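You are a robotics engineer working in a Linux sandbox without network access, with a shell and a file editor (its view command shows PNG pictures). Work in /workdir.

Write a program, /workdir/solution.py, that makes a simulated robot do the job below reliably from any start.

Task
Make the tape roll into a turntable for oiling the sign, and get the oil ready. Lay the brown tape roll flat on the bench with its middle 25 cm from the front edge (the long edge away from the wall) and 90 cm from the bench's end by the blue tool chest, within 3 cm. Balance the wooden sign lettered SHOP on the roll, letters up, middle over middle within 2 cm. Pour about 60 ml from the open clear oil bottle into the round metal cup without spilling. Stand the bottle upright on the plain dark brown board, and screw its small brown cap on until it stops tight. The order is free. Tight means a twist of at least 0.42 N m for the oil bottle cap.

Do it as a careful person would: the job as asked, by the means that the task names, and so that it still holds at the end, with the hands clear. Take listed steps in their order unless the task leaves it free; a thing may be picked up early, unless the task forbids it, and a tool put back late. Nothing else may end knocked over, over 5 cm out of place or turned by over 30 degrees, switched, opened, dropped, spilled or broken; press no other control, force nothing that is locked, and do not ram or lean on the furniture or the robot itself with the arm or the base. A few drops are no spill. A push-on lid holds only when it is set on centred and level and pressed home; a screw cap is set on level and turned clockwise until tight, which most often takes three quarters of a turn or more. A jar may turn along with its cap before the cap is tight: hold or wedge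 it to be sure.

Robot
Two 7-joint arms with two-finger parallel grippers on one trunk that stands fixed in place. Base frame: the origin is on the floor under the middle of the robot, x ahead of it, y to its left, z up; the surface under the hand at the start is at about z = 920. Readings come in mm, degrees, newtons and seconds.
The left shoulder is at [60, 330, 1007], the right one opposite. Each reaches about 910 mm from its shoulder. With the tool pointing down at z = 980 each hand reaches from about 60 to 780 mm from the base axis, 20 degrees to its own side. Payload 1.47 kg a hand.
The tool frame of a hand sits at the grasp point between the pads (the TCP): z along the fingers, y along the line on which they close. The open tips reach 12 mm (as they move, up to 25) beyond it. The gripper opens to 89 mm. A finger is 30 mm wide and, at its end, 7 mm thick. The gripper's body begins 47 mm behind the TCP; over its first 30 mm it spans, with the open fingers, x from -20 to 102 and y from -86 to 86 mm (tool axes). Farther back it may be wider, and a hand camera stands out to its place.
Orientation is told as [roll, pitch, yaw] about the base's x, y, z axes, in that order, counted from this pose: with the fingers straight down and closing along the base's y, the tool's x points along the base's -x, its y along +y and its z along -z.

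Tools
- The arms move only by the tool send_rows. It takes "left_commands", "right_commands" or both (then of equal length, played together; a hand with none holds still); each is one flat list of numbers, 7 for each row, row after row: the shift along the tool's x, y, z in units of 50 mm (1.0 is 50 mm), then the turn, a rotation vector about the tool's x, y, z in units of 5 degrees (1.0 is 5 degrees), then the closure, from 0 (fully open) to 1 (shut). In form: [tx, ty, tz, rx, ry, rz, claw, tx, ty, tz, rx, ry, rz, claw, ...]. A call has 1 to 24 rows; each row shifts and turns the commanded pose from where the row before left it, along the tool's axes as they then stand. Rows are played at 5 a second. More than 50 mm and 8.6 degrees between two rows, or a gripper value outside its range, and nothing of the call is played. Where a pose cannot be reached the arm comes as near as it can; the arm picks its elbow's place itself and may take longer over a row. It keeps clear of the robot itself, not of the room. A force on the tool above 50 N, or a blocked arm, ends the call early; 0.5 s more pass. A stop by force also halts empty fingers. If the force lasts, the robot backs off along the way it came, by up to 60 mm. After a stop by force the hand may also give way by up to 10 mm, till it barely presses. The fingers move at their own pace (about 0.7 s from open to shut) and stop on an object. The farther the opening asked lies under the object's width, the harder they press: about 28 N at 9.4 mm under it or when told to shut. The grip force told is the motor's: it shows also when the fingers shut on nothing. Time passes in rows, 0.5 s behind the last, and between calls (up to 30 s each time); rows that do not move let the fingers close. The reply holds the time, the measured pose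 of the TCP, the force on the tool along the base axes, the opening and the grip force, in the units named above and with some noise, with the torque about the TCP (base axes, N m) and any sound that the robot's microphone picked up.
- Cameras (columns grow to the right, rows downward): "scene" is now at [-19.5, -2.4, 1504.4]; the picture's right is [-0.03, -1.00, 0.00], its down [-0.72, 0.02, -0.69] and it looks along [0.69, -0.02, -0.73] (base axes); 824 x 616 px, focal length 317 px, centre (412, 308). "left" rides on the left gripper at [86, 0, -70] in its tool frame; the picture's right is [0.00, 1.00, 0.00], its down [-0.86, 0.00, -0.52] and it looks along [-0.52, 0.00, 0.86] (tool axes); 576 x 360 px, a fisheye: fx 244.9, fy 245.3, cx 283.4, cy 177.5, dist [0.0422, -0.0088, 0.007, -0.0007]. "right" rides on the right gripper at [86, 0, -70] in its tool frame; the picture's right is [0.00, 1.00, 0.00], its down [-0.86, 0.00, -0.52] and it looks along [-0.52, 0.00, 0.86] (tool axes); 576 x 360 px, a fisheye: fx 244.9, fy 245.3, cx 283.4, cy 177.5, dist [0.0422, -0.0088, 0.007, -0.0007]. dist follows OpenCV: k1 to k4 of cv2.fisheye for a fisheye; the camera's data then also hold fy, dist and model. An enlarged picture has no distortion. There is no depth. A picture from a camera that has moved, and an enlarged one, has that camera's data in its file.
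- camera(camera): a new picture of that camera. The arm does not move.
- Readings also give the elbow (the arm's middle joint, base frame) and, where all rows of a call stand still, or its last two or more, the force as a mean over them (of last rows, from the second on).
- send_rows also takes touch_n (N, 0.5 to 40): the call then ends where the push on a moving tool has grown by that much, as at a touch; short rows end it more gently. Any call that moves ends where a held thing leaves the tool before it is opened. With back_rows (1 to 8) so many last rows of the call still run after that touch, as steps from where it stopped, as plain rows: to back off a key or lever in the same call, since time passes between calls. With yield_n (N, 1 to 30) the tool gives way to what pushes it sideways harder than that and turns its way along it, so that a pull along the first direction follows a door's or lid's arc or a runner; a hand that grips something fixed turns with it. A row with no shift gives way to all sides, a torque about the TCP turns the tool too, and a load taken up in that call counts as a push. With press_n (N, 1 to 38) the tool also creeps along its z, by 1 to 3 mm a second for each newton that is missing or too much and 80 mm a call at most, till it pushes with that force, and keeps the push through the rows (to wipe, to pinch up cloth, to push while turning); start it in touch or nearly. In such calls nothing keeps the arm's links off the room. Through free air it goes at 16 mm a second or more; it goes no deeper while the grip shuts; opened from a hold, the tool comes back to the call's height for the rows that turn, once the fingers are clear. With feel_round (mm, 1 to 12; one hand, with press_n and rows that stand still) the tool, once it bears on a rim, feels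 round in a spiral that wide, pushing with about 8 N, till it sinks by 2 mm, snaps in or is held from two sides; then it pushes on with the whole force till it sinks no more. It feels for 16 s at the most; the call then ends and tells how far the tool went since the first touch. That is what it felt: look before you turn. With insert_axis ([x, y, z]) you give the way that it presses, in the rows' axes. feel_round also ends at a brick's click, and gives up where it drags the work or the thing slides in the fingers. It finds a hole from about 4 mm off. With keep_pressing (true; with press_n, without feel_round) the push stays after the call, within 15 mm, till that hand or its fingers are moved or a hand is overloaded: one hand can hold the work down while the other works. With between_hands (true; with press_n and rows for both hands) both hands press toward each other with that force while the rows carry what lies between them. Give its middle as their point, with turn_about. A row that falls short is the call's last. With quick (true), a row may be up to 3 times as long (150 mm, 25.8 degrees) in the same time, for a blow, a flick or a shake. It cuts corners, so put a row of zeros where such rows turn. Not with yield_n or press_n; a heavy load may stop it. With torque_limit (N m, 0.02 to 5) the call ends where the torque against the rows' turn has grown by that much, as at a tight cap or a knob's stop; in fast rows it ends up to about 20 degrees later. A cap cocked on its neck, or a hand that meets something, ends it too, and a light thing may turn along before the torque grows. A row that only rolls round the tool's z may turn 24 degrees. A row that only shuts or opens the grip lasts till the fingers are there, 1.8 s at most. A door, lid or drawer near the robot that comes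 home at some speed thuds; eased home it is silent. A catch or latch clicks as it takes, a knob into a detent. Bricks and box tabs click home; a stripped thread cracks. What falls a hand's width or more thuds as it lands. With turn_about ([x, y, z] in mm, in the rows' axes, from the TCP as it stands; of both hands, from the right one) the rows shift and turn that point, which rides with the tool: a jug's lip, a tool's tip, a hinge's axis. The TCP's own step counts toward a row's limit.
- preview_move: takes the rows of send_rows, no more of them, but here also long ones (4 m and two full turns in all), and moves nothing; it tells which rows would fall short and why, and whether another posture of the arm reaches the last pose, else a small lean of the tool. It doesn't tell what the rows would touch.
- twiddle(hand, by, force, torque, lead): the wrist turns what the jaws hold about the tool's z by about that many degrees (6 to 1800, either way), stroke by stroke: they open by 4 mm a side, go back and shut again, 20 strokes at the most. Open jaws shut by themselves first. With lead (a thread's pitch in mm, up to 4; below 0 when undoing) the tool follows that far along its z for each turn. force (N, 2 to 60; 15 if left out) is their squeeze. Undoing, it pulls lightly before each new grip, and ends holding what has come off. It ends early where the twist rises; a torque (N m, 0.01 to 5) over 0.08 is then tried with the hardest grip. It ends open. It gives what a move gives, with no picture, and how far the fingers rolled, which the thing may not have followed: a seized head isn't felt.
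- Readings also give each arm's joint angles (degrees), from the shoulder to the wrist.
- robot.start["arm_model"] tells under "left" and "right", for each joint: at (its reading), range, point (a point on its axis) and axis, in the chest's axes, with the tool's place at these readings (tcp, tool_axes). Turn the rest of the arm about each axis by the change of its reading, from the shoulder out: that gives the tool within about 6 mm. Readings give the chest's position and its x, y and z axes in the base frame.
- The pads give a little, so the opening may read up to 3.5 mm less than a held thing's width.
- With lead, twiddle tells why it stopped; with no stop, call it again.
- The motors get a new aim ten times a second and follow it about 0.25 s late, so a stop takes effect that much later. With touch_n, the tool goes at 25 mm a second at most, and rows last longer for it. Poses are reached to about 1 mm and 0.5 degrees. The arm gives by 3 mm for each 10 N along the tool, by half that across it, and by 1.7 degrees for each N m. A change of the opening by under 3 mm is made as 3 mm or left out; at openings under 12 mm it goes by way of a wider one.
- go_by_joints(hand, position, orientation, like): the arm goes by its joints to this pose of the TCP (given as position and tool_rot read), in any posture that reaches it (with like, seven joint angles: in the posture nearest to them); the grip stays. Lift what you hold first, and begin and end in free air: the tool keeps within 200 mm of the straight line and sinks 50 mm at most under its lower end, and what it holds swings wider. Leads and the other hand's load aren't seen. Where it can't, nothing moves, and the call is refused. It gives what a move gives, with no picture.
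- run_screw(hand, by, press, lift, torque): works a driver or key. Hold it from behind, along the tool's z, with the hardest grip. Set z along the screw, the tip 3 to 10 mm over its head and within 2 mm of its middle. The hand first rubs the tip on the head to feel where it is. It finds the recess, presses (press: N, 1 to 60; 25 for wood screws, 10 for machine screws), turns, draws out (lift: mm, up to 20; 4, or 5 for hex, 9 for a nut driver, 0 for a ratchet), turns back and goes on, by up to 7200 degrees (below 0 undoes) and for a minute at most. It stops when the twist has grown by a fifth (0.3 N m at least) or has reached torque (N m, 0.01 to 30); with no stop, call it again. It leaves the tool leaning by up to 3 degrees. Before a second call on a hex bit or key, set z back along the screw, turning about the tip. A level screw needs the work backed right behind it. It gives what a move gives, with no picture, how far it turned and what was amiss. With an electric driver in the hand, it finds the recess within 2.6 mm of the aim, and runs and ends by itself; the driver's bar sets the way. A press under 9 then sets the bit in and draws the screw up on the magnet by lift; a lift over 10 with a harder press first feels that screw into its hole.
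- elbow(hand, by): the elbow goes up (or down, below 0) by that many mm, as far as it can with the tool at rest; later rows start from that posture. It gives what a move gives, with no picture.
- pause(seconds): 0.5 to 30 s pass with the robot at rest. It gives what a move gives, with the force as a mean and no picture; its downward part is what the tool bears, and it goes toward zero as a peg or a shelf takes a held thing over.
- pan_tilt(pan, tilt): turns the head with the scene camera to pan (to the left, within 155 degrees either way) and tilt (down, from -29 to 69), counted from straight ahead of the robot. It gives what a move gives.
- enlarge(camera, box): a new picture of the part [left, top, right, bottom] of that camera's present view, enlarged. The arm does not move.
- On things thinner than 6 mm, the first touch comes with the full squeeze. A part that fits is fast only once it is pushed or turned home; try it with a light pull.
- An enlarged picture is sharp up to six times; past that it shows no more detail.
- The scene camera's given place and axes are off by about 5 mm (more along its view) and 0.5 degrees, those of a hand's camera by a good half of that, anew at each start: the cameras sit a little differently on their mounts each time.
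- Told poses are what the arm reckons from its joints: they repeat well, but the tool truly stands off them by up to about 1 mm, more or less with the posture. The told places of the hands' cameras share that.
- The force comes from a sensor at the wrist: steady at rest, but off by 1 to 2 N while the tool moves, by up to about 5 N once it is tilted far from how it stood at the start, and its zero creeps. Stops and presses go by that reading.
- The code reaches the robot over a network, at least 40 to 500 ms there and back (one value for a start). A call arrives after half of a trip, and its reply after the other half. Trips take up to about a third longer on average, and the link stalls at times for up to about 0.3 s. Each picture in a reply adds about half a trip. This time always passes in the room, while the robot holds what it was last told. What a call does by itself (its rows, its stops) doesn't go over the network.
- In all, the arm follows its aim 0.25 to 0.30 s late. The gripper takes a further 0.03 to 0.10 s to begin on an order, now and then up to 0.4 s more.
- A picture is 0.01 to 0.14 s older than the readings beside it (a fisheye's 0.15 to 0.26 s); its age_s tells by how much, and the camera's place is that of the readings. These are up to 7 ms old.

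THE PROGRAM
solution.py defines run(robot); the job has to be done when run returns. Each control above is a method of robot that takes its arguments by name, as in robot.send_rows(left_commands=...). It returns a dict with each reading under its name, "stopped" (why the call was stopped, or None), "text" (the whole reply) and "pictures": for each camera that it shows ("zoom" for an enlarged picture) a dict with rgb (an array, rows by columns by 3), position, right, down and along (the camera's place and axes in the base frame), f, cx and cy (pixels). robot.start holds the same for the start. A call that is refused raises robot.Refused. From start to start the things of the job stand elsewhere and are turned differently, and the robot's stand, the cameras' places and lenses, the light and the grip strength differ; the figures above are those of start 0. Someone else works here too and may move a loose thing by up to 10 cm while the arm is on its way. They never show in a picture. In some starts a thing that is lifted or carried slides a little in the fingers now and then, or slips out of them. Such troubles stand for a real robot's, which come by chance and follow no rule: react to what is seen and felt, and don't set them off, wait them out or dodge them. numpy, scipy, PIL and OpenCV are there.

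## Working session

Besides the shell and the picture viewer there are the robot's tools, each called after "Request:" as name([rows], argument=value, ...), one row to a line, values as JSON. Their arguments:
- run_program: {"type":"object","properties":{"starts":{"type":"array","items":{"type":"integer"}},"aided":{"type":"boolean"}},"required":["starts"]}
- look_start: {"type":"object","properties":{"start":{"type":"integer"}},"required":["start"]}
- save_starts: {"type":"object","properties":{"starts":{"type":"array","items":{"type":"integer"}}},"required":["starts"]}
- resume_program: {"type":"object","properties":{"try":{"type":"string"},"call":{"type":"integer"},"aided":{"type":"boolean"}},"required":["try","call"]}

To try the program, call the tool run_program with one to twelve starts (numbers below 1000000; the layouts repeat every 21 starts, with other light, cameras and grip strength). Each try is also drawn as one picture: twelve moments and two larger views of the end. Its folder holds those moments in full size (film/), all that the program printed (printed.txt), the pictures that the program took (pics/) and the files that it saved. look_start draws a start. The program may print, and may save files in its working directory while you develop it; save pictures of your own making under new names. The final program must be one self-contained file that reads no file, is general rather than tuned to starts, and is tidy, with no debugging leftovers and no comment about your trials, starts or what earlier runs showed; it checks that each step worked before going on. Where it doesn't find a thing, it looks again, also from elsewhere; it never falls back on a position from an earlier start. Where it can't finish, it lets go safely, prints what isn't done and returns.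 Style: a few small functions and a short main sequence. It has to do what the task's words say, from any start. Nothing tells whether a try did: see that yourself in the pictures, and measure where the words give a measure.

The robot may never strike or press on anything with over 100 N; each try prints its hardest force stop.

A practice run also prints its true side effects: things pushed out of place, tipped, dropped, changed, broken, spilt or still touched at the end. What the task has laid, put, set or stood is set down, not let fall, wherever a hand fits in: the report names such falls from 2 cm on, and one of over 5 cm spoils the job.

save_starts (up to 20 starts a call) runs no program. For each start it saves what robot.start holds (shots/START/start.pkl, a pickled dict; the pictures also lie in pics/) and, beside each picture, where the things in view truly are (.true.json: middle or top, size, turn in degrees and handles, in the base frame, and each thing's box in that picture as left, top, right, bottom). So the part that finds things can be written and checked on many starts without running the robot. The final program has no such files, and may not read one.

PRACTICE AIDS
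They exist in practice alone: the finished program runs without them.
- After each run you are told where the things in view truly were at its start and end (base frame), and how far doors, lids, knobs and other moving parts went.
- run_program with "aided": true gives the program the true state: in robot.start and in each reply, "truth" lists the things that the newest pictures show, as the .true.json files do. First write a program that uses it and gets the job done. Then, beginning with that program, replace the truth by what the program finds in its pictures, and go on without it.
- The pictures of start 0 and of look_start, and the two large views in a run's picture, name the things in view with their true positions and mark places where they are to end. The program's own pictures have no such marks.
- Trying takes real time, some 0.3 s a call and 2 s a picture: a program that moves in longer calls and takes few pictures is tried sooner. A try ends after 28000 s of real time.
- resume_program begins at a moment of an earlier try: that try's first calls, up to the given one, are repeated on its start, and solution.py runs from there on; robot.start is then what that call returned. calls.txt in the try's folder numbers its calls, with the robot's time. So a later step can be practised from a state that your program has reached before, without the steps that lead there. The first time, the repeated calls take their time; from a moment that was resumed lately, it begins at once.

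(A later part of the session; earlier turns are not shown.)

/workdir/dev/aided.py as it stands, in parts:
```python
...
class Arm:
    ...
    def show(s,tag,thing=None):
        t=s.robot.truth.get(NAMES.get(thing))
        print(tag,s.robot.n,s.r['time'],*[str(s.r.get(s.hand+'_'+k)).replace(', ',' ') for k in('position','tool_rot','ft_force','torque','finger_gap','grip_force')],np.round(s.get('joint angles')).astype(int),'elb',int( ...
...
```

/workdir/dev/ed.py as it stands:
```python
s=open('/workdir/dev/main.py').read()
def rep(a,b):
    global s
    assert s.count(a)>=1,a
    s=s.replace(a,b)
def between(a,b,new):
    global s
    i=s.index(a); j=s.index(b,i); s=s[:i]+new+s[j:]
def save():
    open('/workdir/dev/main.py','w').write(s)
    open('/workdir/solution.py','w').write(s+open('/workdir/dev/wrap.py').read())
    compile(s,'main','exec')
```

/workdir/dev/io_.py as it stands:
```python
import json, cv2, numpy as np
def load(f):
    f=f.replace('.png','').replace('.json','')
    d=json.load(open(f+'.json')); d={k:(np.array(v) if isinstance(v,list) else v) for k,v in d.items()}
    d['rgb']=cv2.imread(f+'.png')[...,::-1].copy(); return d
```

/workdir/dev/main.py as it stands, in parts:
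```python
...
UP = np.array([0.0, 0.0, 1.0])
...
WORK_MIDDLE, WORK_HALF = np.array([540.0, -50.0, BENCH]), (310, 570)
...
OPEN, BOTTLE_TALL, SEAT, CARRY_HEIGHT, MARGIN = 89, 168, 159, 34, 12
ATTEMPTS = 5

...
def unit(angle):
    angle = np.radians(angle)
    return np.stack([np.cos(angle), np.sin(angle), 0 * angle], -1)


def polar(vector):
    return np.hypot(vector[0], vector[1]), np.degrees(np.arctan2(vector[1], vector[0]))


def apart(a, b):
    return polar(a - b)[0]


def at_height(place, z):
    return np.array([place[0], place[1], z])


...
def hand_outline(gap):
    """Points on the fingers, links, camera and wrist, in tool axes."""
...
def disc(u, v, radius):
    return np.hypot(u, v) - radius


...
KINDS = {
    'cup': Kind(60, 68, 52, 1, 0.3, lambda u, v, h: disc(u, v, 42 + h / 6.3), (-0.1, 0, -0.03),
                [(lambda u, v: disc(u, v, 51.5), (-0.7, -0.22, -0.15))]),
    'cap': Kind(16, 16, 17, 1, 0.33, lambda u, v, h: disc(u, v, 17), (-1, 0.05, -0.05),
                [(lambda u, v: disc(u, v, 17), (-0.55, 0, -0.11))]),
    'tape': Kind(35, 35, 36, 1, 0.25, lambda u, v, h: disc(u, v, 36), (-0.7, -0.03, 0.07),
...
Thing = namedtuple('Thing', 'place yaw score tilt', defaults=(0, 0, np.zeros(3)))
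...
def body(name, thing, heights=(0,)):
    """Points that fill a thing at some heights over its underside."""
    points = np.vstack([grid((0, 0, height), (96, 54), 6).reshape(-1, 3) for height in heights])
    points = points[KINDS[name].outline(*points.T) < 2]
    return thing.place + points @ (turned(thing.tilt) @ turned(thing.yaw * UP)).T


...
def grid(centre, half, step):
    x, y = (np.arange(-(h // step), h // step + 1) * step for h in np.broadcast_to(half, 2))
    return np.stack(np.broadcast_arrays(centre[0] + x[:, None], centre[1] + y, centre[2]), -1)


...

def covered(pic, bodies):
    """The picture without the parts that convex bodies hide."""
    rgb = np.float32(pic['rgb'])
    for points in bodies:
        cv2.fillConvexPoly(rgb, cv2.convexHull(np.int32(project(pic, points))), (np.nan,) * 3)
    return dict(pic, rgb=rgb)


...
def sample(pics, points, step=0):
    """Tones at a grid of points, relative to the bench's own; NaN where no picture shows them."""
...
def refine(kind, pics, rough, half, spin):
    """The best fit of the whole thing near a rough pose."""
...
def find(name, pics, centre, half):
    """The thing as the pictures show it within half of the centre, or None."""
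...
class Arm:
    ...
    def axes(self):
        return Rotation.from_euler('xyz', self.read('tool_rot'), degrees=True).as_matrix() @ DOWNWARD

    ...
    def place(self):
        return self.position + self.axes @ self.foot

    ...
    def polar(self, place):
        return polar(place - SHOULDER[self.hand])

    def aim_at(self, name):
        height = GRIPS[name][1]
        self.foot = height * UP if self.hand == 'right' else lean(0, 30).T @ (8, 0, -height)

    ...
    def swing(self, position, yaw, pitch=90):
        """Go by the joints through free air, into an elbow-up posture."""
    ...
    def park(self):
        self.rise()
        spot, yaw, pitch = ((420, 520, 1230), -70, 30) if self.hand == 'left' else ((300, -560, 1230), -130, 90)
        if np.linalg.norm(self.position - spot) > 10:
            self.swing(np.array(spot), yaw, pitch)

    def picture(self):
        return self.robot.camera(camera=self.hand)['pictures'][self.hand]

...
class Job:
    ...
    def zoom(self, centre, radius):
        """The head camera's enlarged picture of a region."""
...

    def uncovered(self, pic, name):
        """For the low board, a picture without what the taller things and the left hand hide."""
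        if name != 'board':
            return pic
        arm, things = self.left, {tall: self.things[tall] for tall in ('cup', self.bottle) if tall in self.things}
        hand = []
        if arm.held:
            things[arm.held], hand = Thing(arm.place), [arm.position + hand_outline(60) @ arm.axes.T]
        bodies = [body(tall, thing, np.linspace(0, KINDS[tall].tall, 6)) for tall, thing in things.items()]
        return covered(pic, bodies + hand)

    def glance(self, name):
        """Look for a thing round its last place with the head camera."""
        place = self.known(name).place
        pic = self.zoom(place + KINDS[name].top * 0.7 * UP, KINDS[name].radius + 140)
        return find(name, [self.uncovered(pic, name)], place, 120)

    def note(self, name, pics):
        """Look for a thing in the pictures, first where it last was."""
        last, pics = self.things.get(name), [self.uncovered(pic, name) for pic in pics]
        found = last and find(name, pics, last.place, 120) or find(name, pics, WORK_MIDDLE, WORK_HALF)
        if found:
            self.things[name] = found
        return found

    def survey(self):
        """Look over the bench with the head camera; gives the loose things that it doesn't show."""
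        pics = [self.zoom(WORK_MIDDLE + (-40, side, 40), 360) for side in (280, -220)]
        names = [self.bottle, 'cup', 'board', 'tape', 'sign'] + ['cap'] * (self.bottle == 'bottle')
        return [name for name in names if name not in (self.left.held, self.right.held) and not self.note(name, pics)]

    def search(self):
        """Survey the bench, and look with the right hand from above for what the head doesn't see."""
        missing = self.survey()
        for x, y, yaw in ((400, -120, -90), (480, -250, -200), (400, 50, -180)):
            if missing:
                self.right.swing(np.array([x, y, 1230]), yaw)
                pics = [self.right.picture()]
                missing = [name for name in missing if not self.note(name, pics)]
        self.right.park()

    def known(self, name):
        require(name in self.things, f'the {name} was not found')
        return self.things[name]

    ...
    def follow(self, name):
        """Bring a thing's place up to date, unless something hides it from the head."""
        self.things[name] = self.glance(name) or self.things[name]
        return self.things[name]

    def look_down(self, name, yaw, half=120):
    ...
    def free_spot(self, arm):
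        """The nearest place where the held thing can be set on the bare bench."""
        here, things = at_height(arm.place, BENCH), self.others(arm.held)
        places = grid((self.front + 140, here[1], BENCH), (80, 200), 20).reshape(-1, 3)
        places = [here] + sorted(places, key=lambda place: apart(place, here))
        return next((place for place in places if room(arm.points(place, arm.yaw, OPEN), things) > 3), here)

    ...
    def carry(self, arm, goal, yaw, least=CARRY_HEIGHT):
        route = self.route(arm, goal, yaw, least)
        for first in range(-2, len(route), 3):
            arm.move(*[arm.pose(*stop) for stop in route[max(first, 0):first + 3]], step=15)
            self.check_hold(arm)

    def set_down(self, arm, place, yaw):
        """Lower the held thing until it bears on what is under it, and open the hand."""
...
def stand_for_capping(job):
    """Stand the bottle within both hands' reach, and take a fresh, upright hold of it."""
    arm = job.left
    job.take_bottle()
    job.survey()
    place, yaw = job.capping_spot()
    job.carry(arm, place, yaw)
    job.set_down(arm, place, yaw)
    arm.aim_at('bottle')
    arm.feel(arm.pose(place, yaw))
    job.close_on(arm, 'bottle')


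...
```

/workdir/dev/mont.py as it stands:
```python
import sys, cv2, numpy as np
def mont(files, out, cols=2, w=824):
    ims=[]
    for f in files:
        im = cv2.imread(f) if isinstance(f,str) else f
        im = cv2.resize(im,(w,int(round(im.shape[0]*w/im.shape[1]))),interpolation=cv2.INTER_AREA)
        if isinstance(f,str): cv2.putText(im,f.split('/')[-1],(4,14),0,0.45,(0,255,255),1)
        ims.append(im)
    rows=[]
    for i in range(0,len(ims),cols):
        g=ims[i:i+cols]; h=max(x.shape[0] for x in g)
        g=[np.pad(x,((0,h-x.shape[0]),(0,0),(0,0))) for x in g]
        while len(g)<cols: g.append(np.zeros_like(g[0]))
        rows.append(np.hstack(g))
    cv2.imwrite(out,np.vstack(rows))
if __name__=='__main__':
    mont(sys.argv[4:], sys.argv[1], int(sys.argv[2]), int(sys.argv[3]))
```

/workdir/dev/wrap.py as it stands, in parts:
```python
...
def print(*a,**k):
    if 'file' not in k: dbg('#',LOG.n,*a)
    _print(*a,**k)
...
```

```bash
cd /workdir/dev; R=../runs; python mont.py /tmp/m.png 3 520 $R/014_start21/pics/174_right.png $R/014_start30/pics/156_right.png $R/014_start30/pics/265_right.png $R/014_start31/pics/180_right.png $R/014_start27/pics/171_right.png $R/014_start25/pics/160_right.png; cat capstat.py; cat ds.py; ls ../shots | wc -l
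```

```text
import sys,glob,re,numpy as np
for f in sorted(glob.glob(f'/workdir/runs/{sys.argv[1]}_*/debug.txt')):
    L=open(f).read().split('\n')
    idx=[i for i,l in enumerate(L) if 'put_cap_on done' in l]
    if not idx: continue
    print(f[14:26]); seg=L[:idx[0]]
    for l in [l for l in seg if 'bottle hand' in l][-2:]+[l for l in seg if 'cap hand' in l][-1:]+[l for l in seg if 'T finishing' in l][-1:]: print('   ',re.sub(r'\s+',' ',l)[:90])
    for l in seg[-6:-1]: print('   ',re.sub(r'\s+',' ',l)[:100])
import pickle, glob, os, sys, numpy as np
sys.path.insert(0,'/workdir/dev')
from io_ import load
def dataset(run):
    data=pickle.load(open(run+'/data.pkl','rb'))
    files=sorted(f for f in glob.glob(run+'/pics/*.png') if not os.path.basename(f).startswith('000'))
    for d,f in zip(data,files): d['file']=f; d['run']=run
    return data
RUNS=sorted(r for r in glob.glob('/workdir/runs/009_*'))
ALL=[d for r in RUNS for d in dataset(r) if 'file' in d]
def sel(tag=None,cam=None,zoom=None):
    return [d for d in ALL if (tag is None or d['tag']==tag) and (cam is None or d['cam']==cam) and (zoom is None or d['zoom']==zoom)]
20
```

View /tmp/m.png

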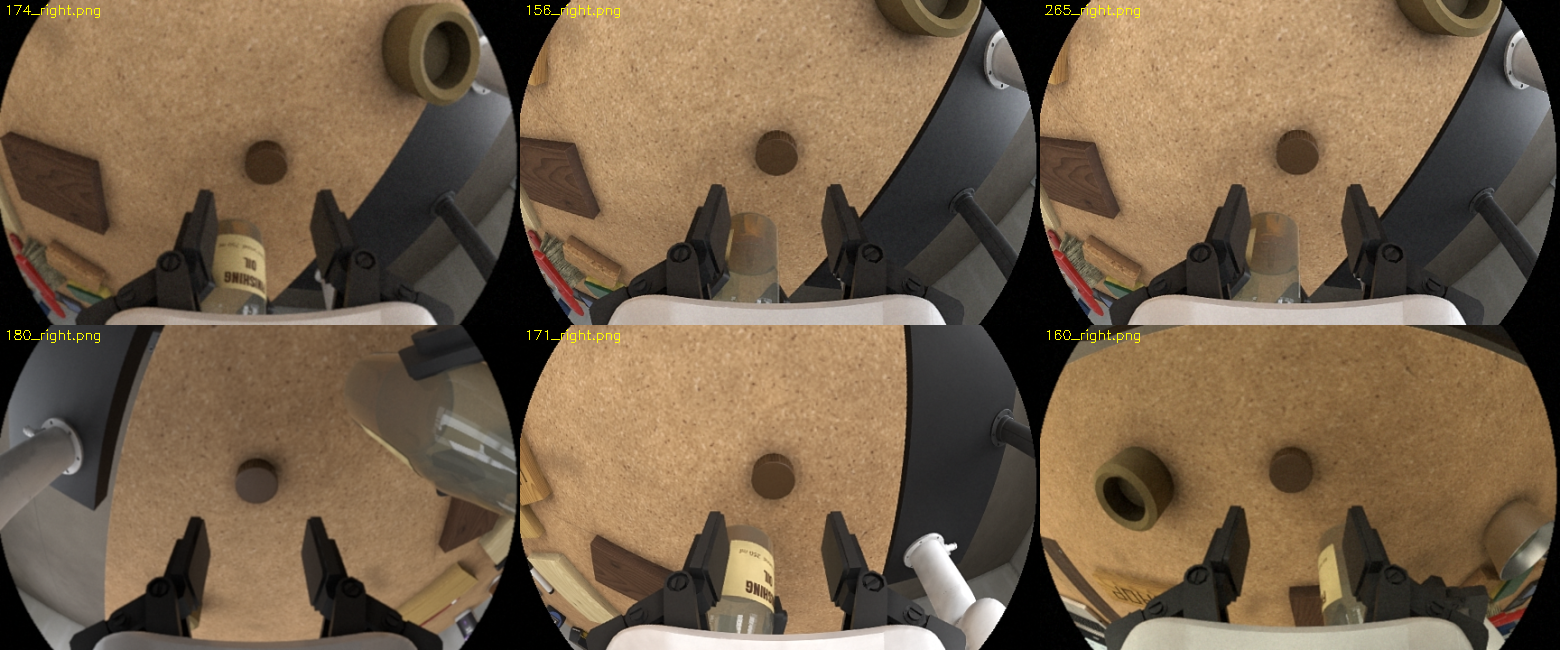

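```bash
cd /workdir/dev; cat > /tmp/t.py <<'E'
import sys,glob,json,pickle; sys.path.insert(0,'/workdir/dev')
import main
from main import *; from io_ import load
main.KINDS['cap']=KINDS['cap']._replace(sure=0)
np.set_printoptions(precision=2,suppress=True)
keep=[]
for run in sorted(glob.glob('/workdir/runs/01[134]_*')):
    for f in sorted(glob.glob(run+'/pics/*_right.json')):
        p={k:np.array(v) for k,v in json.load(open(f)).items() if k in('down','along','position')}
        z=-0.52*p['down']+0.86*p['along']; x=-0.86*p['down']-0.52*p['along']
        tcp=p['position']-86*x+70*z
        if abs(tcp[2]-(920+16+75))<1.5:
            p=load(f); t=find('cap',[p],at_height(tcp,920),20)
            if t.score>0.22:
                top=np.nanmedian(sample([p],grid(t.place+16*UP,9,1)),(0,1))
                d=at_height(p['position']-t.place,0); d/=np.linalg.norm(d)
                side=np.nanmedian(sample([p],t.place+17*unit(polar(d)[1]+np.linspace(-40,40,9))+np.linspace(4,12,5)[:,None,None]*UP),(0,1))
                heads=[]
                for g in sorted(glob.glob(run+'/pics/*_zoom.png'))[:2]:
                    h=load(g); th=find('cap',[h],t.place,20)
                    if th.score>0.25: heads=[round(float(th.score),2),np.nanmedian(sample([h],grid(th.place+16*UP,9,1)),(0,1))]; hk=(g,th.place)
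                print(run[14:],f'{t.score:.2f}',top,side,*heads); keep.append((f,t.place,hk if heads else None)); break
pickle.dump(keep,open('/tmp/caps.pkl','wb'))
E
python /tmp/t.py
```

```text
011_start0 0.33 [-0.86  0.09  0.11] [-0.93  0.12  0.13] 0.48 [-0.71  0.03 -0.05]
011_start12 0.47 [-0.58 -0.03 -0.14] [-1.42  0.16  0.24] 0.5 [-0.72  0.04 -0.03]
011_start14 0.33 [-0.87  0.09  0.1 ] [-0.97  0.11  0.13] 0.43 [-0.72  0.04 -0.04]
011_start16 0.52 [-0.56 -0.02 -0.13] [-1.24  0.12  0.14] 0.51 [-0.74  0.02 -0.05]
011_start2 0.34 [-0.87  0.09  0.08] [-0.93  0.11  0.13] 0.26 [-0.2  -0.04 -0.02]
011_start3 0.37 [-0.88  0.09  0.09] [-0.95  0.1   0.11] 0.51 [-0.72  0.03 -0.05]
011_start5 0.44 [-0.84  0.06  0.03] [-0.83  0.1   0.11] 0.48 [-0.67  0.02 -0.05]
011_start9 0.38 [-0.9   0.09  0.09] [-0.87  0.1   0.1 ] 0.51 [-0.71  0.04 -0.05]
013_start10 0.50 [-0.44 -0.03 -0.14] [-1.28  0.14  0.17] 0.48 [-0.69  0.03 -0.05]
013_start13 0.35 [-0.93  0.09  0.09] [-0.85  0.11  0.11] 0.49 [-0.7   0.03 -0.04]
013_start15 0.54 [-0.44 -0.04 -0.15] [-1.28  0.11  0.14] 0.47 [-0.71  0.03 -0.05]
013_start16 0.53 [-0.55 -0.02 -0.12] [-1.3   0.1   0.15] 0.51 [-0.75  0.03 -0.05]
013_start17 0.39 [-0.86  0.08  0.08] [-0.9   0.1   0.09] 0.5 [-0.71  0.03 -0.05]
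013_start18 0.53 [-0.44 -0.05 -0.15] [-1.28  0.12  0.14] 0.51 [-0.67  0.01 -0.07]
013_start4 0.48 [-0.74  0.02 -0.02] [-0.89  0.1   0.13] 0.52 [-0.7   0.02 -0.06]
013_start6 0.37 [-0.88  0.08  0.09] [-0.87  0.1   0.09] 0.46 [-0.7   0.04 -0.04]
013_start7 0.50 [-0.78  0.03 -0.02] [-0.91  0.09  0.12] 0.5 [-0.73  0.03 -0.03]
013_start8 0.54 [-0.7   0.01 -0.05] [-1.    0.09  0.13] 0.51 [-0.72  0.03 -0.04]
013_start9 0.40 [-0.88  0.09  0.08] [-0.85  0.1   0.08] 0.51 [-0.71  0.04 -0.05]
014_start21 0.32 [-0.89  0.1   0.11] [-1.07  0.13  0.17] 0.47 [-0.72  0.03 -0.04]
014_start22 0.48 [-0.74  0.04 -0.02] [-0.86  0.09  0.1 ] 0.45 [-0.74  0.04 -0.05]
014_start23 0.40 [-0.86  0.08  0.07] [-0.94  0.1   0.11]
014_start24 0.38 [-0.85  0.09  0.1 ] [-0.88  0.09  0.11] 0.45 [-0.73  0.03 -0.03]
014_start25 0.40 [-0.76  0.04  0.  ] [-0.94  0.1   0.16] 0.5 [-0.69  0.03 -0.05]
014_start26 0.48 [-0.75  0.03 -0.03] [-0.96  0.11  0.12] 0.44 [-0.71  0.05 -0.04]
014_start27 0.37 [-0.88  0.08  0.09] [-0.91  0.1   0.12] 0.49 [-0.71  0.03 -0.04]
014_start29 0.47 [-0.69  0.01 -0.05] [-1.    0.08  0.11] 0.5 [-0.71  0.03 -0.05]
014_start30 0.30 [-0.91  0.09  0.09] [-0.92  0.1   0.1 ] 0.48 [-0.73  0.04 -0.05]
014_start31 0.52 [-0.48 -0.03 -0.15] [-1.37  0.13  0.2 ] 0.49 [-0.68  0.02 -0.06]
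014_start32 0.51 [-0.75  0.03 -0.03] [-0.95  0.1   0.13] 0.45 [-0.75  0.05 -0.02]
```

```bash
cd /workdir/dev; cat > /tmp/t.py <<'E'
import sys,glob,json,pickle; sys.path.insert(0,'/workdir/dev')
import main
from main import *; from io_ import load
keep=pickle.load(open('/tmp/caps.pkl','rb'))
K=KINDS['cap']
data=[(load(f),pl,(load(h[0]),h[1]) if h else None) for f,pl,h in keep]
def kind(top,side): return K._replace(sure=0,side_tone=side,marks=[(K.marks[0][0],top)])
for top,side in (((-0.55,0,-0.11),(-1,0.05,-0.05)),((-0.72,0.03,-0.03),(-1,0.1,0.1)),((-0.72,0.03,-0.03),(-1.05,0.09,0.06)),((-0.72,0.04,0),(-1,0.1,0.08))):
    k=main.KINDS['cap']=kind(top,side)
    hs=[refine(k,[p],Thing(pl),6,0) for p,pl,h in data]
    zs=[refine(k,[h[0]],Thing(h[1]),6,0) for p,pl,h in data if h]
    print(top,side,'hand',np.sort([t.score for t in hs]).round(2)[[0,1,2,15,-1]],'shift',np.max([apart(t.place,d[1]) for t,d in zip(hs,data)]).round(2),'head',np.sort([t.score for t in zs]).round(2)[[0,1,2,15,-1]])
E
python /tmp/t.py; cat t5.py | head -50; ls ../shots ../shots/0 ../shots/0/pics
```

```text
(-0.55, 0, -0.11) (-1, 0.05, -0.05) hand [0.3  0.32 0.33 0.44 0.54] shift 0.16 head [0.26 0.43 0.44 0.5  0.53]
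(-0.72, 0.03, -0.03) (-1, 0.1, 0.1) hand [0.45 0.47 0.48 0.54 0.69] shift 0.26 head [0.2  0.56 0.58 0.63 0.69]
(-0.72, 0.03, -0.03) (-1.05, 0.09, 0.06) hand [0.43 0.47 0.47 0.52 0.67] shift 0.25 head [0.21 0.55 0.57 0.62 0.66]
(-0.72, 0.04, 0) (-1, 0.1, 0.08) hand [0.44 0.45 0.46 0.56 0.68] shift 0.29 head [0.2  0.55 0.56 0.62 0.67]
import sys,time; sys.path.insert(0,'/workdir/dev')
from ds import *; from main import *
np.set_printoptions(precision=1,suppress=True,linewidth=200)
for d in sel('corner','left'):
    pic=load(d['file']); top=d['bench']['top']
    f=edge_points(pic,grid((290,560,BENCH),(170,110),2)[:,::4].swapaxes(0,1)); fr=np.median(f[:,0])
    e=edge_points(pic,grid((fr+130,780,BENCH),(100,200),2)[::4,::-1])
    print(len(f),np.percentile(f[:,0]-top[0]+485,[0,20,50,80,100]),len(e),np.percentile(e[:,1]-top[1]-630,[0,20,50,80,100]))
for n,tag,zm in (('cap','cap near',0),('sign','sign near',0),('sign','sign put',0),('sign','end',1),('bottle','bottle front scene',1),('capped bottle','capped scene',1),('capped bottle','capped',0),('bottle','neck',0)):
    print(n,tag,end=': '); t0=time.time()
    for d in sel(tag,None,bool(zm)):
        if 'start0' in d['run']: continue
        t=d['truth'][n.split()[-1]]; c=np.array([*t['centre'][:2],920 if tag not in('sign put','end') else 955])
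        f=find(n,[load(d['file'])],c+[10,-8,0],110)
        print(*((f.place-t['centre']+[0,0,t['size'][2]/2],'%.2f'%f.score,f.tilt if f.tilt.any() else '') if f else ['NONE']),end=' ')
    print('%.1fs'%((time.time()-t0)/7))
../shots:
0
1
10
11
12
13
14
15
16
17
18
2
21
3
4
5
6
7
8
9

../shots/0:
pics
start.pkl

../shots/0/pics:
000_left.json
000_left.png
000_left.true.json
000_right.json
000_right.png
000_right.true.json
000_scene.json
000_scene.png
000_scene.true.json
```

```bash
cd /workdir/dev; cat > /tmp/t.py <<'E'
import sys,glob,json,pickle; sys.path.insert(0,'/workdir/dev')
import main
from main import *; from io_ import load
cv2.setNumThreads(1)
K=KINDS['cap']
KINDS['cap']=K._replace(side_tone=(-1,0.1,0.1),marks=[(K.marks[0][0],(-0.72,0.03,-0.03))])
for n in KINDS: KINDS[n]=KINDS[n]._replace(sure=0)
runs=sorted(glob.glob('/workdir/runs/01[34]_*'))[int(sys.argv[1])::2]
for run in runs:
    pics=[load(g) for g in sorted(glob.glob(run+'/pics/*_zoom.png'))[:2]]
    out=[]
    for n in ('cap','bottle','tape','cup'):
        t=find(n,pics,WORK_MIDDLE,WORK_HALF)
        cov=[covered(p,[body(n,t,np.linspace(0,KINDS[n].tall,6))]) for p in pics]
        f=find(n,cov,WORK_MIDDLE,WORK_HALF)
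        out.append(f'{n} {t.score:.2f}/{f.score:.2f}({f.place[0]:.0f},{f.place[1]:.0f})')
    print(run[14:],*out,flush=True)
E
(python /tmp/t.py 0 > /tmp/o0 &  python /tmp/t.py 1 > /tmp/o1; wait); cat /tmp/o0 /tmp/o1
```

```text
013_start10 cap 0.58/0.15(637,85) bottle 0.36/0.11(792,-418) tape 0.42/0.14(468,259) cup 0.53/0.16(685,531)
013_start15 cap 0.56/0.20(739,58) bottle 0.28/0.12(293,-76) tape 0.42/0.12(489,364) cup 0.47/0.15(683,531)
013_start17 cap 0.55/0.19(641,95) bottle 0.33/0.11(294,-46) tape 0.43/0.14(421,325) cup 0.51/0.14(667,283)
013_start4 cap 0.56/0.17(406,89) bottle 0.35/0.15(253,-43) tape 0.51/0.15(423,238) cup 0.52/0.12(828,-519)
013_start7 cap 0.61/0.20(643,64) bottle 0.37/0.15(258,-6) tape 0.48/0.15(376,402) cup 0.49/0.10(845,-480)
013_start9 cap 0.60/0.15(788,42) bottle 0.32/0.10(329,-48) tape 0.48/0.15(403,327) cup 0.51/0.12(714,283)
014_start22 cap 0.56/0.16(552,-148) bottle 0.36/0.12(295,-5) tape 0.44/0.10(467,415) cup 0.48/0.15(780,-582)
014_start24 cap 0.55/0.16(265,-50) bottle 0.24/0.11(326,-38) tape 0.47/0.10(517,369) cup 0.49/0.14(810,-611)
014_start26 cap 0.56/0.24(670,-64) bottle 0.35/0.15(256,-44) tape 0.42/0.13(444,233) cup 0.41/0.12(630,291)
014_start28 cap 0.58/0.18(629,69) bottle 0.34/0.15(251,-2) tape 0.47/0.15(365,403) cup 0.49/0.10(813,-558)
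014_start30 cap 0.56/0.14(785,47) bottle 0.30/0.10(330,-46) tape 0.49/0.15(402,323) cup 0.49/0.12(709,295)
014_start32 cap 0.59/0.16(493,254) bottle 0.37/0.12(786,-343) tape 0.45/0.14(383,366) cup 0.50/0.15(778,-586)
013_start13 cap 0.58/0.18(722,29) bottle 0.31/0.11(330,-49) tape 0.41/0.11(477,380) cup 0.49/0.13(717,275)
013_start16 cap 0.57/0.19(663,143) bottle 0.35/0.16(254,-5) tape 0.47/0.12(319,82) cup 0.51/0.11(844,-482)
013_start18 cap 0.58/0.15(542,-40) bottle 0.35/0.12(286,-84) tape 0.38/0.13(401,334) cup 0.50/0.14(653,510)
013_start6 cap 0.57/0.18(580,135) bottle 0.26/0.12(286,-41) tape 0.43/0.14(464,372) cup 0.49/0.14(764,-626)
013_start8 cap 0.63/0.19(462,224) bottle 0.32/0.12(301,-46) tape 0.50/0.13(494,387) cup 0.48/0.14(677,281)
014_start21 cap 0.56/0.22(739,25) bottle 0.28/0.11(331,-43) tape 0.48/0.14(480,326) cup 0.51/0.15(824,-628)
014_start23 cap 0.15/0.14(583,8) bottle 0.35/0.12(792,-351) tape 0.45/0.14(387,225) cup 0.52/0.15(773,-585)
014_start25 cap 0.59/0.18(665,-20) bottle 0.36/0.15(261,-33) tape 0.51/0.15(429,254) cup 0.53/0.14(740,-619)
014_start27 cap 0.58/0.16(552,86) bottle 0.32/0.12(294,-43) tape 0.40/0.12(475,384) cup 0.44/0.13(679,295)
014_start29 cap 0.62/0.19(441,226) bottle 0.29/0.13(289,-42) tape 0.50/0.12(470,388) cup 0.49/0.14(774,-627)
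014_start31 cap 0.60/0.14(625,79) bottle 0.35/0.12(793,-416) tape 0.41/0.13(457,253) cup 0.53/0.15(665,523)
```

```bash
cd /workdir/dev; cp main.py main_014.py; python - <<'E'
from ed import *
rep("""lambda u, v, h: disc(u, v, 17), (-1, 0.05, -0.05),
                [(lambda u, v: disc(u, v, 17), (-0.55, 0, -0.11))]),""","""lambda u, v, h: disc(u, v, 17), (-1, 0.1, 0.1),
                [(lambda u, v: disc(u, v, 17), (-0.72, 0.03, -0.03))]),""")
rep("ATTEMPTS = 5","ATTEMPTS = 6")
rep('''def covered(pic, bodies):
    """The picture without the parts that convex bodies hide."""
    rgb = np.float32(pic['rgb'])
    for points in bodies:
''','''def covered(pic, things, outlines=()):
    """The picture without the parts that some things, and other convex outlines, take up."""
    rgb = np.float32(pic['rgb'])
    bodies = [body(name, thing, np.linspace(0, KINDS[name].tall, 6)) for name, thing in things.items()]
    for points in [*bodies, *outlines]:
''')
between("    def uncovered(self","    def known(self",'''    def uncovered(self, pic, name):
        """For the low board, a picture without what the taller things and the left hand hide."""
        if name != 'board':
            return pic
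        arm, things = self.left, {tall: self.things[tall] for tall in ('cup', self.bottle) if tall in self.things}
        if not arm.held:
            return covered(pic, things)
        return covered(pic, {**things, arm.held: Thing(arm.place)}, [arm.position + hand_outline(60) @ arm.axes.T])

    def note(self, name, pic_list, centre=WORK_MIDDLE, half=WORK_HALF):
        """Look for a thing in some pictures, and keep its place if it is seen."""
        found = find(name, [self.uncovered(pic, name) for pic in pic_list], centre, half)
        if found:
            self.things[name] = found
        return found

    def glance(self, name):
        """Look for a thing round its last place with the head camera."""
        place = self.known(name).place
        return self.note(name, [self.zoom(place + KINDS[name].top * 0.7 * UP, KINDS[name].radius + 140)], place, 120)

    def survey(self):
        """Look for the loose things with the head camera; gives those that it doesn't show."""
        names = [self.bottle, 'cup', 'board', 'tape', 'sign'] + ['cap'] * (self.bottle == 'bottle')
        names = [name for name in names if name not in (self.left.held, self.right.held)]
        missing = [name for name in names if not (name in self.things and self.glance(name))]
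        pics = [self.zoom(WORK_MIDDLE + (-40, side, 40), 360) for side in (280, -220) if missing]
        return [name for name in missing if not self.note(name, pics)]

    def search(self):
        """Survey the bench, and look with the right hand from above for what the head doesn't see."""
        missing = self.survey()
        rings = {name: self.things[name] for name in ('tape', 'cup') if name not in missing}
        for x, y, yaw in ((400, -120, -90), (480, -250, -200), (400, 50, -180)):
            if missing:
                self.right.swing(np.array([x, y, 1230]), yaw)
                pics = [covered(self.right.picture(), rings)]
                missing = [name for name in missing if not self.note(name, pics)]
        self.right.park()

'''.replace('pic_list','pics'))
rep('''        self.things[name] = self.glance(name) or self.things[name]
        return self.things[name]
''','''        return self.glance(name) or self.things[name]
''')
rep('''        """The nearest place where the held thing can be set on the bare bench."""''','''        """A place close by, rather towards the middle, where the held thing can be set on the bare bench."""''')
rep("key=lambda place: apart(place, here))","key=lambda place: apart(place, here) + 0.7 * abs(place[1]))")
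rep('''    job.carry(arm, place, yaw)
    job.set_down(arm, place, yaw)
    arm.aim_at('bottle')
''','''    if np.linalg.norm(arm.place - place) < 15 and abs(arm.yaw - yaw) < 15:
        return
    job.carry(arm, place, yaw)
    job.set_down(arm, place, yaw)
    arm.aim_at('bottle')
''')
save()
E
grep -n "def settled" -A12 main.py
```

```text
529:    def settled(self, name, look):
530-        """Look again and again until a thing is where it was seen last."""
531-        for _ in range(6):
532-            last, found = self.known(name), look() or look()
533-            require(found, f'the {name} was not seen')
534-            self.things[name] = found
535-            if apart(found.place, last.place) < 2.5:
536-                return found
537-        raise Trouble(f'the {name} does not come to rest')
538-
539-    def watch(self, name):
540-        return self.settled(name, lambda: self.glance(name))
541-
```

Request:
run_program(starts=[28,21,30,33,34,35,36,37,38,39,42,43], aided=true)

```text
start 28: the program ran to its end; ended at 377 s after 239 calls; force stops 0; side effects: none; picture: runs/015_start28/film.png
truly, at the start (base frame, mm): tape roll middle [482.0, -234.0, 937.0], turned 96.0 degrees; bench wing top top [720.0, 180.0, 920.0], turned -90.0 degrees; engraved shop sign middle [663.0, -159.0, 929.0], turned -90.0 degrees; finishing oil bottle middle [425.0, 121.0, 1004.0], turned 164.0 degrees; oil cup middle [376.0, 400.0, 950.0], turned 37.0 degrees; walnut blank middle [575.0, 92.0, 929.0], turned -177.0 degrees; oil bottle cap middle [350.0, -10.0, 928.0], turned -90.0 degrees; sanding block middle [585.0, 305.0, 935.0], turned -18.0 degrees; sponge middle [575.0, 415.0, 936.0]
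truly, at the end (base frame, mm): tape roll middle [488.0, -90.0, 937.0], turned 96.0 degrees; bench wing top top [720.0, 180.0, 920.0], turned -90.0 degrees; engraved shop sign middle [492.0, -86.0, 964.0], turned -90.0 degrees; finishing oil bottle middle [578.0, 92.0, 1022.0], turned -168.0 degrees; oil cup middle [376.0, 400.0, 950.0], turned 37.0 degrees; walnut blank middle [575.0, 92.0, 929.0], turned -177.0 degrees; rubber stamp middle [550.0, 525.0, 959.0], turned -78.0 degrees; sponge middle [575.0, 415.0, 936.0]; job card middle [560.0, 670.0, 920.0], turned -97.0 degrees; bench brush middle [685.0, 440.0, 959.0], turned -88.0 degrees; sanding block middle [585.0, 305.0, 935.0], turned -18.0 degrees; ink pad middle [735.0, 665.0, 928.0], turned -90.0 degrees
measure_bench done 
find_things done 
pour_oil done 63 ml
put_cap_on done 
tighten_cap done 
stand_on_board done 
lay_tape done 
balance_sign done 
The job is done.

start 21: the program ran to its end; ended at 421 s after 259 calls; force stops 0; side effects: none; picture: runs/015_start21/film.png
truly, at the start (base frame, mm): tape roll middle [371.0, -196.0, 937.0], turned 95.0 degrees; bench wing top top [820.0, 130.0, 920.0], turned -90.0 degrees; engraved shop sign middle [751.0, -344.0, 929.0], turned -90.0 degrees; finishing oil bottle middle [692.0, -133.0, 1004.0], turned 15.0 degrees; oil cup middle [482.0, 329.0, 950.0], turned 3.0 degrees; walnut blank middle [675.0, 54.0, 929.0], turned 4.0 degrees; oil bottle cap middle [450.0, -60.0, 928.0], turned -90.0 degrees; sanding block middle [685.0, 255.0, 935.0], turned -18.0 degrees
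truly, at the end (base frame, mm): tape roll middle [588.0, -134.0, 937.0], turned 95.0 degrees; bench wing top top [820.0, 130.0, 920.0], turned -90.0 degrees; engraved shop sign middle [594.0, -138.0, 964.0], turned -90.0 degrees; finishing oil bottle middle [681.0, 51.0, 1022.0], turned 16.0 degrees; oil cup middle [482.0, 329.0, 950.0], turned 3.0 degrees; walnut blank middle [675.0, 54.0, 929.0], turned 4.0 degrees; rubber stamp middle [650.0, 475.0, 959.0], turned -78.0 degrees; job card middle [660.0, 620.0, 920.0], turned -97.0 degrees; sponge middle [675.0, 365.0, 936.0]
measure_bench done 
find_things done 
pour_oil done 61 ml
put_cap_on done 
tighten_cap done 
stand_on_board done 
lay_tape done 
balance_sign done 
The job is done.

start 30: the program ran to its end; ended at 375 s after 252 calls; force stops 0; side effects: none; picture: runs/015_start30/film.png
truly, at the start (base frame, mm): tape roll middle [401.0, -223.0, 937.0], turned -179.0 degrees; bench wing top top [820.0, 130.0, 920.0], turned -90.0 degrees; engraved shop sign middle [734.0, -154.0, 929.0], turned -90.0 degrees; finishing oil bottle middle [550.0, 252.0, 1004.0], turned 145.0 degrees; oil cup middle [409.0, 332.0, 950.0], turned -8.0 degrees; walnut blank middle [721.0, 70.0, 929.0], turned 13.0 degrees; oil bottle cap middle [450.0, -60.0, 928.0], turned -90.0 degrees
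truly, at the end (base frame, mm): tape roll middle [587.0, -139.0, 937.0], turned -178.0 degrees; bench wing top top [820.0, 130.0, 920.0], turned -90.0 degrees; engraved shop sign middle [587.0, -136.0, 964.0], turned -90.0 degrees; finishing oil bottle middle [718.0, 76.0, 1022.0], turned 150.0 degrees; oil cup middle [409.0, 332.0, 950.0], turned -8.0 degrees; walnut blank middle [721.0, 70.0, 929.0], turned 13.0 degrees; rubber stamp middle [650.0, 475.0, 959.0], turned -78.0 degrees; job card middle [660.0, 620.0, 920.0], turned -97.0 degrees; sponge middle [675.0, 365.0, 936.0]
measure_bench done 
find_things done 
pour_oil done 63 ml
put_cap_on done 
tighten_cap done 
stand_on_board done 
lay_tape done 
balance_sign done 
The job is done.

start 33: the program ran to its end; ended at 316 s after 245 calls; force stops 0; side effects: none; picture: runs/015_start33/film.png
truly, at the start (base frame, mm): tape roll middle [421.0, -229.0, 937.0], turned -177.0 degrees; bench wing top top [770.0, 130.0, 920.0], turned -90.0 degrees; engraved shop sign middle [686.0, -299.0, 929.0], turned -90.0 degrees; finishing oil bottle middle [358.0, 49.0, 1004.0], turned 115.0 degrees; oil cup middle [536.0, 3.0, 950.0], turned 173.0 degrees; walnut blank middle [677.0, -54.0, 929.0], turned 88.0 degrees; oil bottle cap middle [400.0, -60.0, 928.0], turned -90.0 degrees
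truly, at the end (base frame, mm): tape roll middle [536.0, -145.0, 937.0], turned -177.0 degrees; bench wing top top [770.0, 130.0, 920.0], turned -90.0 degrees; engraved shop sign middle [536.0, -145.0, 964.0], turned -40.0 degrees; finishing oil bottle middle [675.0, -53.0, 1022.0], turned 172.0 degrees; oil cup middle [536.0, 3.0, 950.0], turned 173.0 degrees; walnut blank middle [677.0, -54.0, 929.0], turned 88.0 degrees; rubber stamp middle [600.0, 475.0, 959.0], turned -78.0 degrees; job card middle [610.0, 620.0, 920.0], turned -97.0 degrees; sponge middle [625.0, 365.0, 936.0]; bench brush middle [735.0, 390.0, 959.0], turned -88.0 degrees
measure_bench done 
find_things done 
pour_oil done 55 ml
put_cap_on done 
tighten_cap done 
stand_on_board done 
lay_tape done 
balance_sign done 
The job is done.

start 34: the program ran to its end; ended at 477 s after 283 calls; force stops 0; side effects: none; picture: runs/015_start34/film.png
truly, at the start (base frame, mm): tape roll middle [506.0, -307.0, 937.0], turned 95.0 degrees; bench wing top top [820.0, 130.0, 920.0], turned -90.0 degrees; engraved shop sign middle [692.0, -372.0, 929.0], turned -90.0 degrees; finishing oil bottle middle [573.0, -19.0, 1004.0], turned -164.0 degrees; oil cup middle [480.0, 390.0, 950.0], turned -129.0 degrees; walnut blank middle [753.0, -25.0, 929.0], turned 88.0 degrees; oil bottle cap middle [450.0, -60.0, 928.0], turned -90.0 degrees; sanding block middle [685.0, 255.0, 935.0], turned -18.0 degrees
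truly, at the end (base frame, mm): tape roll middle [586.0, -141.0, 937.0], turned 94.0 degrees; bench wing top top [820.0, 130.0, 920.0], turned -90.0 degrees; engraved shop sign middle [587.0, -139.0, 964.0], turned -90.0 degrees; finishing oil bottle middle [753.0, -27.0, 1022.0], turned -147.0 degrees; oil cup middle [480.0, 390.0, 950.0], turned -129.0 degrees; walnut blank middle [753.0, -25.0, 929.0], turned 88.0 degrees; rubber stamp middle [650.0, 475.0, 959.0], turned -78.0 degrees; job card middle [660.0, 620.0, 920.0], turned -97.0 degrees; sponge middle [675.0, 365.0, 936.0]
measure_bench done 
find_things done 
pour_oil done 62 ml
put_cap_on done 
tighten_cap done 
stand_on_board done 
lay_tape done 
balance_sign: the right arm was stopped: stopped in row 3 (right hand): the held thing left the tool; the commanded pose is now the measured one
balance_sign done 
The job is done.

start 35: the program ran to its end; ended at 498 s after 296 calls; force stops 0; side effects: none; picture: runs/015_start35/film.png
truly, at the start (base frame, mm): tape roll middle [468.0, -228.0, 937.0], turned 174.0 degrees; bench wing top top [820.0, 130.0, 920.0], turned -90.0 degrees; engraved shop sign middle [657.0, -399.0, 929.0], turned -90.0 degrees; finishing oil bottle middle [369.0, 167.0, 1004.0], turned 100.0 degrees; oil cup middle [534.0, 220.0, 950.0], turned -53.0 degrees; walnut blank middle [690.0, 29.0, 929.0], turned -119.0 degrees; oil bottle cap middle [450.0, -60.0, 928.0], turned -90.0 degrees
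truly, at the end (base frame, mm): tape roll middle [586.0, -142.0, 937.0], turned 174.0 degrees; bench wing top top [820.0, 130.0, 920.0], turned -90.0 degrees; engraved shop sign middle [591.0, -141.0, 964.0], turned -90.0 degrees; finishing oil bottle middle [696.0, 28.0, 1022.0], turned 147.0 degrees; oil cup middle [534.0, 220.0, 950.0], turned -53.0 degrees; walnut blank middle [690.0, 29.0, 929.0], turned -119.0 degrees; rubber stamp middle [650.0, 475.0, 959.0], turned -78.0 degrees; job card middle [660.0, 620.0, 920.0], turned -97.0 degrees; sponge middle [675.0, 365.0, 936.0]
measure_bench done 
find_things done 
pour_oil done 65 ml
put_cap_on done 
tighten_cap done 
stand_on_board done 
lay_tape done 
balance_sign: the right arm was stopped: stopped in row 6 (right hand): the held thing left the tool; the commanded pose is now the measured one
balance_sign: the right arm was stopped: stopped in row 5 (right hand): the held thing left the tool; the commanded pose is now the measured one
balance_sign done 
The job is done.

start 36: the program ran to its end; ended at 367 s after 252 calls; force stops 0; side effects: none; picture: runs/015_start36/film.png
truly, at the start (base frame, mm): tape roll middle [457.0, -306.0, 937.0], turned 176.0 degrees; bench wing top top [770.0, 80.0, 920.0], turned -90.0 degrees; engraved shop sign middle [673.0, -298.0, 929.0], turned -90.0 degrees; finishing oil bottle middle [490.0, 27.0, 1004.0], turned -153.0 degrees; oil cup middle [492.0, 358.0, 950.0], turned -66.0 degrees; walnut blank middle [677.0, 84.0, 929.0], turned 1.0 degrees; oil bottle cap middle [400.0, -110.0, 928.0], turned -90.0 degrees
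truly, at the end (base frame, mm): tape roll middle [527.0, -192.0, 937.0], turned 176.0 degrees; bench wing top top [770.0, 80.0, 920.0], turned -90.0 degrees; engraved shop sign middle [529.0, -193.0, 964.0], turned -90.0 degrees; finishing oil bottle middle [682.0, 83.0, 1022.0], turned -124.0 degrees; oil cup middle [492.0, 358.0, 950.0], turned -66.0 degrees; walnut blank middle [677.0, 84.0, 929.0], turned 1.0 degrees; rubber stamp middle [600.0, 425.0, 959.0], turned -78.0 degrees; job card middle [610.0, 570.0, 920.0], turned -97.0 degrees; sponge middle [625.0, 315.0, 936.0]
measure_bench done 
find_things done 
pour_oil done 61 ml
put_cap_on done 
tighten_cap done 
stand_on_board done 
lay_tape done 
balance_sign done 
The job is done.

start 37: the program ran to its end; ended at 450 s after 256 calls; force stops 0; side effects: none; picture: runs/015_start37/film.png
truly, at the start (base frame, mm): tape roll middle [370.0, -124.0, 937.0], turned -93.0 degrees; bench wing top top [720.0, 180.0, 920.0], turned -90.0 degrees; engraved shop sign middle [637.0, -71.0, 929.0], turned -90.0 degrees; finishing oil bottle middle [527.0, 44.0, 1004.0], turned -167.0 degrees; oil cup middle [324.0, 76.0, 950.0], turned 94.0 degrees; walnut blank middle [597.0, 164.0, 929.0], turned -171.0 degrees; oil bottle cap middle [350.0, -10.0, 928.0], turned -90.0 degrees
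truly, at the end (base frame, mm): tape roll middle [486.0, -83.0, 937.0], turned -94.0 degrees; bench wing top top [720.0, 180.0, 920.0], turned -90.0 degrees; engraved shop sign middle [483.0, -81.0, 964.0], turned -90.0 degrees; finishing oil bottle middle [591.0, 161.0, 1022.0], turned 168.0 degrees; oil cup middle [324.0, 76.0, 950.0], turned 94.0 degrees; walnut blank middle [597.0, 164.0, 929.0], turned -171.0 degrees; rubber stamp middle [550.0, 525.0, 959.0], turned -78.0 degrees; sponge middle [575.0, 415.0, 936.0]; job card middle [560.0, 670.0, 920.0], turned -97.0 degrees; bench brush middle [685.0, 440.0, 959.0], turned -88.0 degrees; sanding block middle [585.0, 305.0, 935.0], turned -18.0 degrees; oil bottle cap middle [591.0, 161.0, 1102.0], turned -138.0 degrees; ink pad middle [735.0, 665.0, 928.0], turned -90.0 degrees
measure_bench done 
find_things done 
pour_oil done 55 ml
put_cap_on done 
tighten_cap done 
stand_on_board done 
lay_tape: the fingers came down on something at the tape
lay_tape done 
balance_sign done 
The job is done.

start 38: the program ran to its end; ended at 336 s after 245 calls; force stops 0; side effects: none; picture: runs/015_start38/film.png
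truly, at the start (base frame, mm): tape roll middle [451.0, -207.0, 937.0], turned -88.0 degrees; bench wing top top [770.0, 130.0, 920.0], turned -90.0 degrees; engraved shop sign middle [624.0, -183.0, 929.0], turned -90.0 degrees; finishing oil bottle middle [528.0, -7.0, 1004.0], turned -102.0 degrees; oil cup middle [428.0, 327.0, 950.0], turned 144.0 degrees; walnut blank middle [576.0, 125.0, 929.0], turned -174.0 degrees; oil bottle cap middle [400.0, -60.0, 928.0], turned -90.0 degrees
truly, at the end (base frame, mm): tape roll middle [534.0, -138.0, 937.0], turned -127.0 degrees; bench wing top top [770.0, 130.0, 920.0], turned -90.0 degrees; engraved shop sign middle [536.0, -137.0, 964.0], turned -90.0 degrees; finishing oil bottle middle [577.0, 122.0, 1022.0], turned -87.0 degrees; oil cup middle [428.0, 327.0, 950.0], turned 144.0 degrees; walnut blank middle [576.0, 125.0, 929.0], turned -174.0 degrees; rubber stamp middle [600.0, 475.0, 959.0], turned -78.0 degrees; job card middle [610.0, 620.0, 920.0], turned -97.0 degrees; sponge middle [625.0, 365.0, 936.0]; bench brush middle [735.0, 390.0, 959.0], turned -88.0 degrees; oil bottle cap middle [577.0, 122.0, 1101.0], turned -122.0 degrees
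measure_bench done 
find_things done 
pour_oil done 63 ml
put_cap_on done 
tighten_cap done 
stand_on_board done 
lay_tape done 
balance_sign done 
The job is done.

start 39: the program ran to its end; ended at 421 s after 295 calls; force stops 0; side effects: none; picture: runs/015_start39/film.png
truly, at the start (base frame, mm): tape roll middle [375.0, -434.0, 937.0], turned -179.0 degrees; bench wing top top [770.0, 80.0, 920.0], turned -90.0 degrees; engraved shop sign middle [564.0, -390.0, 929.0], turned -90.0 degrees; finishing oil bottle middle [383.0, 116.0, 1004.0], turned 7.0 degrees; oil cup middle [419.0, 342.0, 950.0], turned 101.0 degrees; walnut blank middle [617.0, -21.0, 929.0], turned -138.0 degrees; oil bottle cap middle [400.0, -110.0, 928.0], turned -90.0 degrees; sanding block middle [635.0, 205.0, 935.0], turned -18.0 degrees; sponge middle [625.0, 315.0, 936.0]
truly, at the end (base frame, mm): tape roll middle [533.0, -188.0, 937.0], turned -177.0 degrees; bench wing top top [770.0, 80.0, 920.0], turned -90.0 degrees; engraved shop sign middle [534.0, -185.0, 964.0], turned -70.0 degrees; finishing oil bottle middle [618.0, -23.0, 1022.0], turned 44.0 degrees; oil cup middle [419.0, 342.0, 950.0], turned 101.0 degrees; walnut blank middle [617.0, -21.0, 929.0], turned -138.0 degrees; rubber stamp middle [600.0, 425.0, 959.0], turned -78.0 degrees; job card middle [610.0, 570.0, 920.0], turned -97.0 degrees; sponge middle [625.0, 315.0, 936.0]
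measure_bench done 
find_things done 
pour_oil done 63 ml
put_cap_on done 
tighten_cap done 
stand_on_board done 
lay_tape: the right arm was stopped: stopped in row 6 (right hand): the held thing left the tool; the commanded pose is now the measured one
lay_tape done 
balance_sign: the right arm was stopped: stopped in row 6 (right hand): the held thing left the tool; the commanded pose is now the measured one
balance_sign done 
The job is done.

start 42: the program ran to its end; ended at 359 s after 272 calls; force stops 0; side effects: none; picture: runs/015_start42/film.png
truly, at the start (base frame, mm): tape roll middle [371.0, -196.0, 937.0], turned 95.0 degrees; bench wing top top [820.0, 130.0, 920.0], turned -90.0 degrees; engraved shop sign middle [751.0, -344.0, 929.0], turned -90.0 degrees; finishing oil bottle middle [692.0, -133.0, 1004.0], turned 15.0 degrees; oil cup middle [482.0, 329.0, 950.0], turned 3.0 degrees; walnut blank middle [675.0, 54.0, 929.0], turned 4.0 degrees; oil bottle cap middle [450.0, -60.0, 928.0], turned -90.0 degrees; sanding block middle [685.0, 255.0, 935.0], turned -18.0 degrees
truly, at the end (base frame, mm): tape roll middle [588.0, -143.0, 937.0], turned 95.0 degrees; bench wing top top [820.0, 130.0, 920.0], turned -90.0 degrees; engraved shop sign middle [592.0, -141.0, 964.0], turned -90.0 degrees; finishing oil bottle middle [680.0, 54.0, 1022.0], turned 25.0 degrees; oil cup middle [482.0, 329.0, 950.0], turned 3.0 degrees; walnut blank middle [675.0, 54.0, 929.0], turned 4.0 degrees; rubber stamp middle [650.0, 475.0, 959.0], turned -78.0 degrees; job card middle [660.0, 620.0, 920.0], turned -97.0 degrees; sponge middle [675.0, 365.0, 936.0]
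measure_bench done 
find_things done 
pour_oil done 62 ml
put_cap_on done 
tighten_cap done 
stand_on_board done 
lay_tape done 
balance_sign done 
The job is done.

start 43: the program ran to its end; ended at 353 s after 275 calls; force stops 0; side effects: none; picture: runs/015_start43/film.png
truly, at the start (base frame, mm): tape roll middle [380.0, -229.0, 937.0], turned 2.0 degrees; bench wing top top [770.0, 180.0, 920.0], turned -90.0 degrees; engraved shop sign middle [596.0, -304.0, 929.0], turned -90.0 degrees; finishing oil bottle middle [412.0, -115.0, 1004.0], turned 153.0 degrees; oil cup middle [470.0, 414.0, 950.0], turned 22.0 degrees; walnut blank middle [599.0, 80.0, 929.0], turned -68.0 degrees; oil bottle cap middle [400.0, -10.0, 928.0], turned -90.0 degrees
truly, at the end (base frame, mm): tape roll middle [536.0, -96.0, 937.0], turned 2.0 degrees; bench wing top top [770.0, 180.0, 920.0], turned -90.0 degrees; engraved shop sign middle [538.0, -95.0, 964.0], turned -69.0 degrees; finishing oil bottle middle [601.0, 80.0, 1022.0], turned -175.0 degrees; oil cup middle [470.0, 414.0, 950.0], turned 22.0 degrees; walnut blank middle [599.0, 80.0, 929.0], turned -68.0 degrees; rubber stamp middle [600.0, 525.0, 959.0], turned -78.0 degrees; sponge middle [625.0, 415.0, 936.0]; job card middle [610.0, 670.0, 920.0], turned -97.0 degrees; bench brush middle [735.0, 440.0, 959.0], turned -88.0 degrees; sanding block middle [635.0, 305.0, 935.0], turned -18.0 degrees
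measure_bench done 
find_things done 
pour_oil done 60 ml
put_cap_on done 
tighten_cap done 
stand_on_board done 
lay_tape done 
balance_sign: the right arm was stopped: stopped in row 4 (right hand): the held thing left the tool; the commanded pose is now the measured one
balance_sign done 
The job is done.
```

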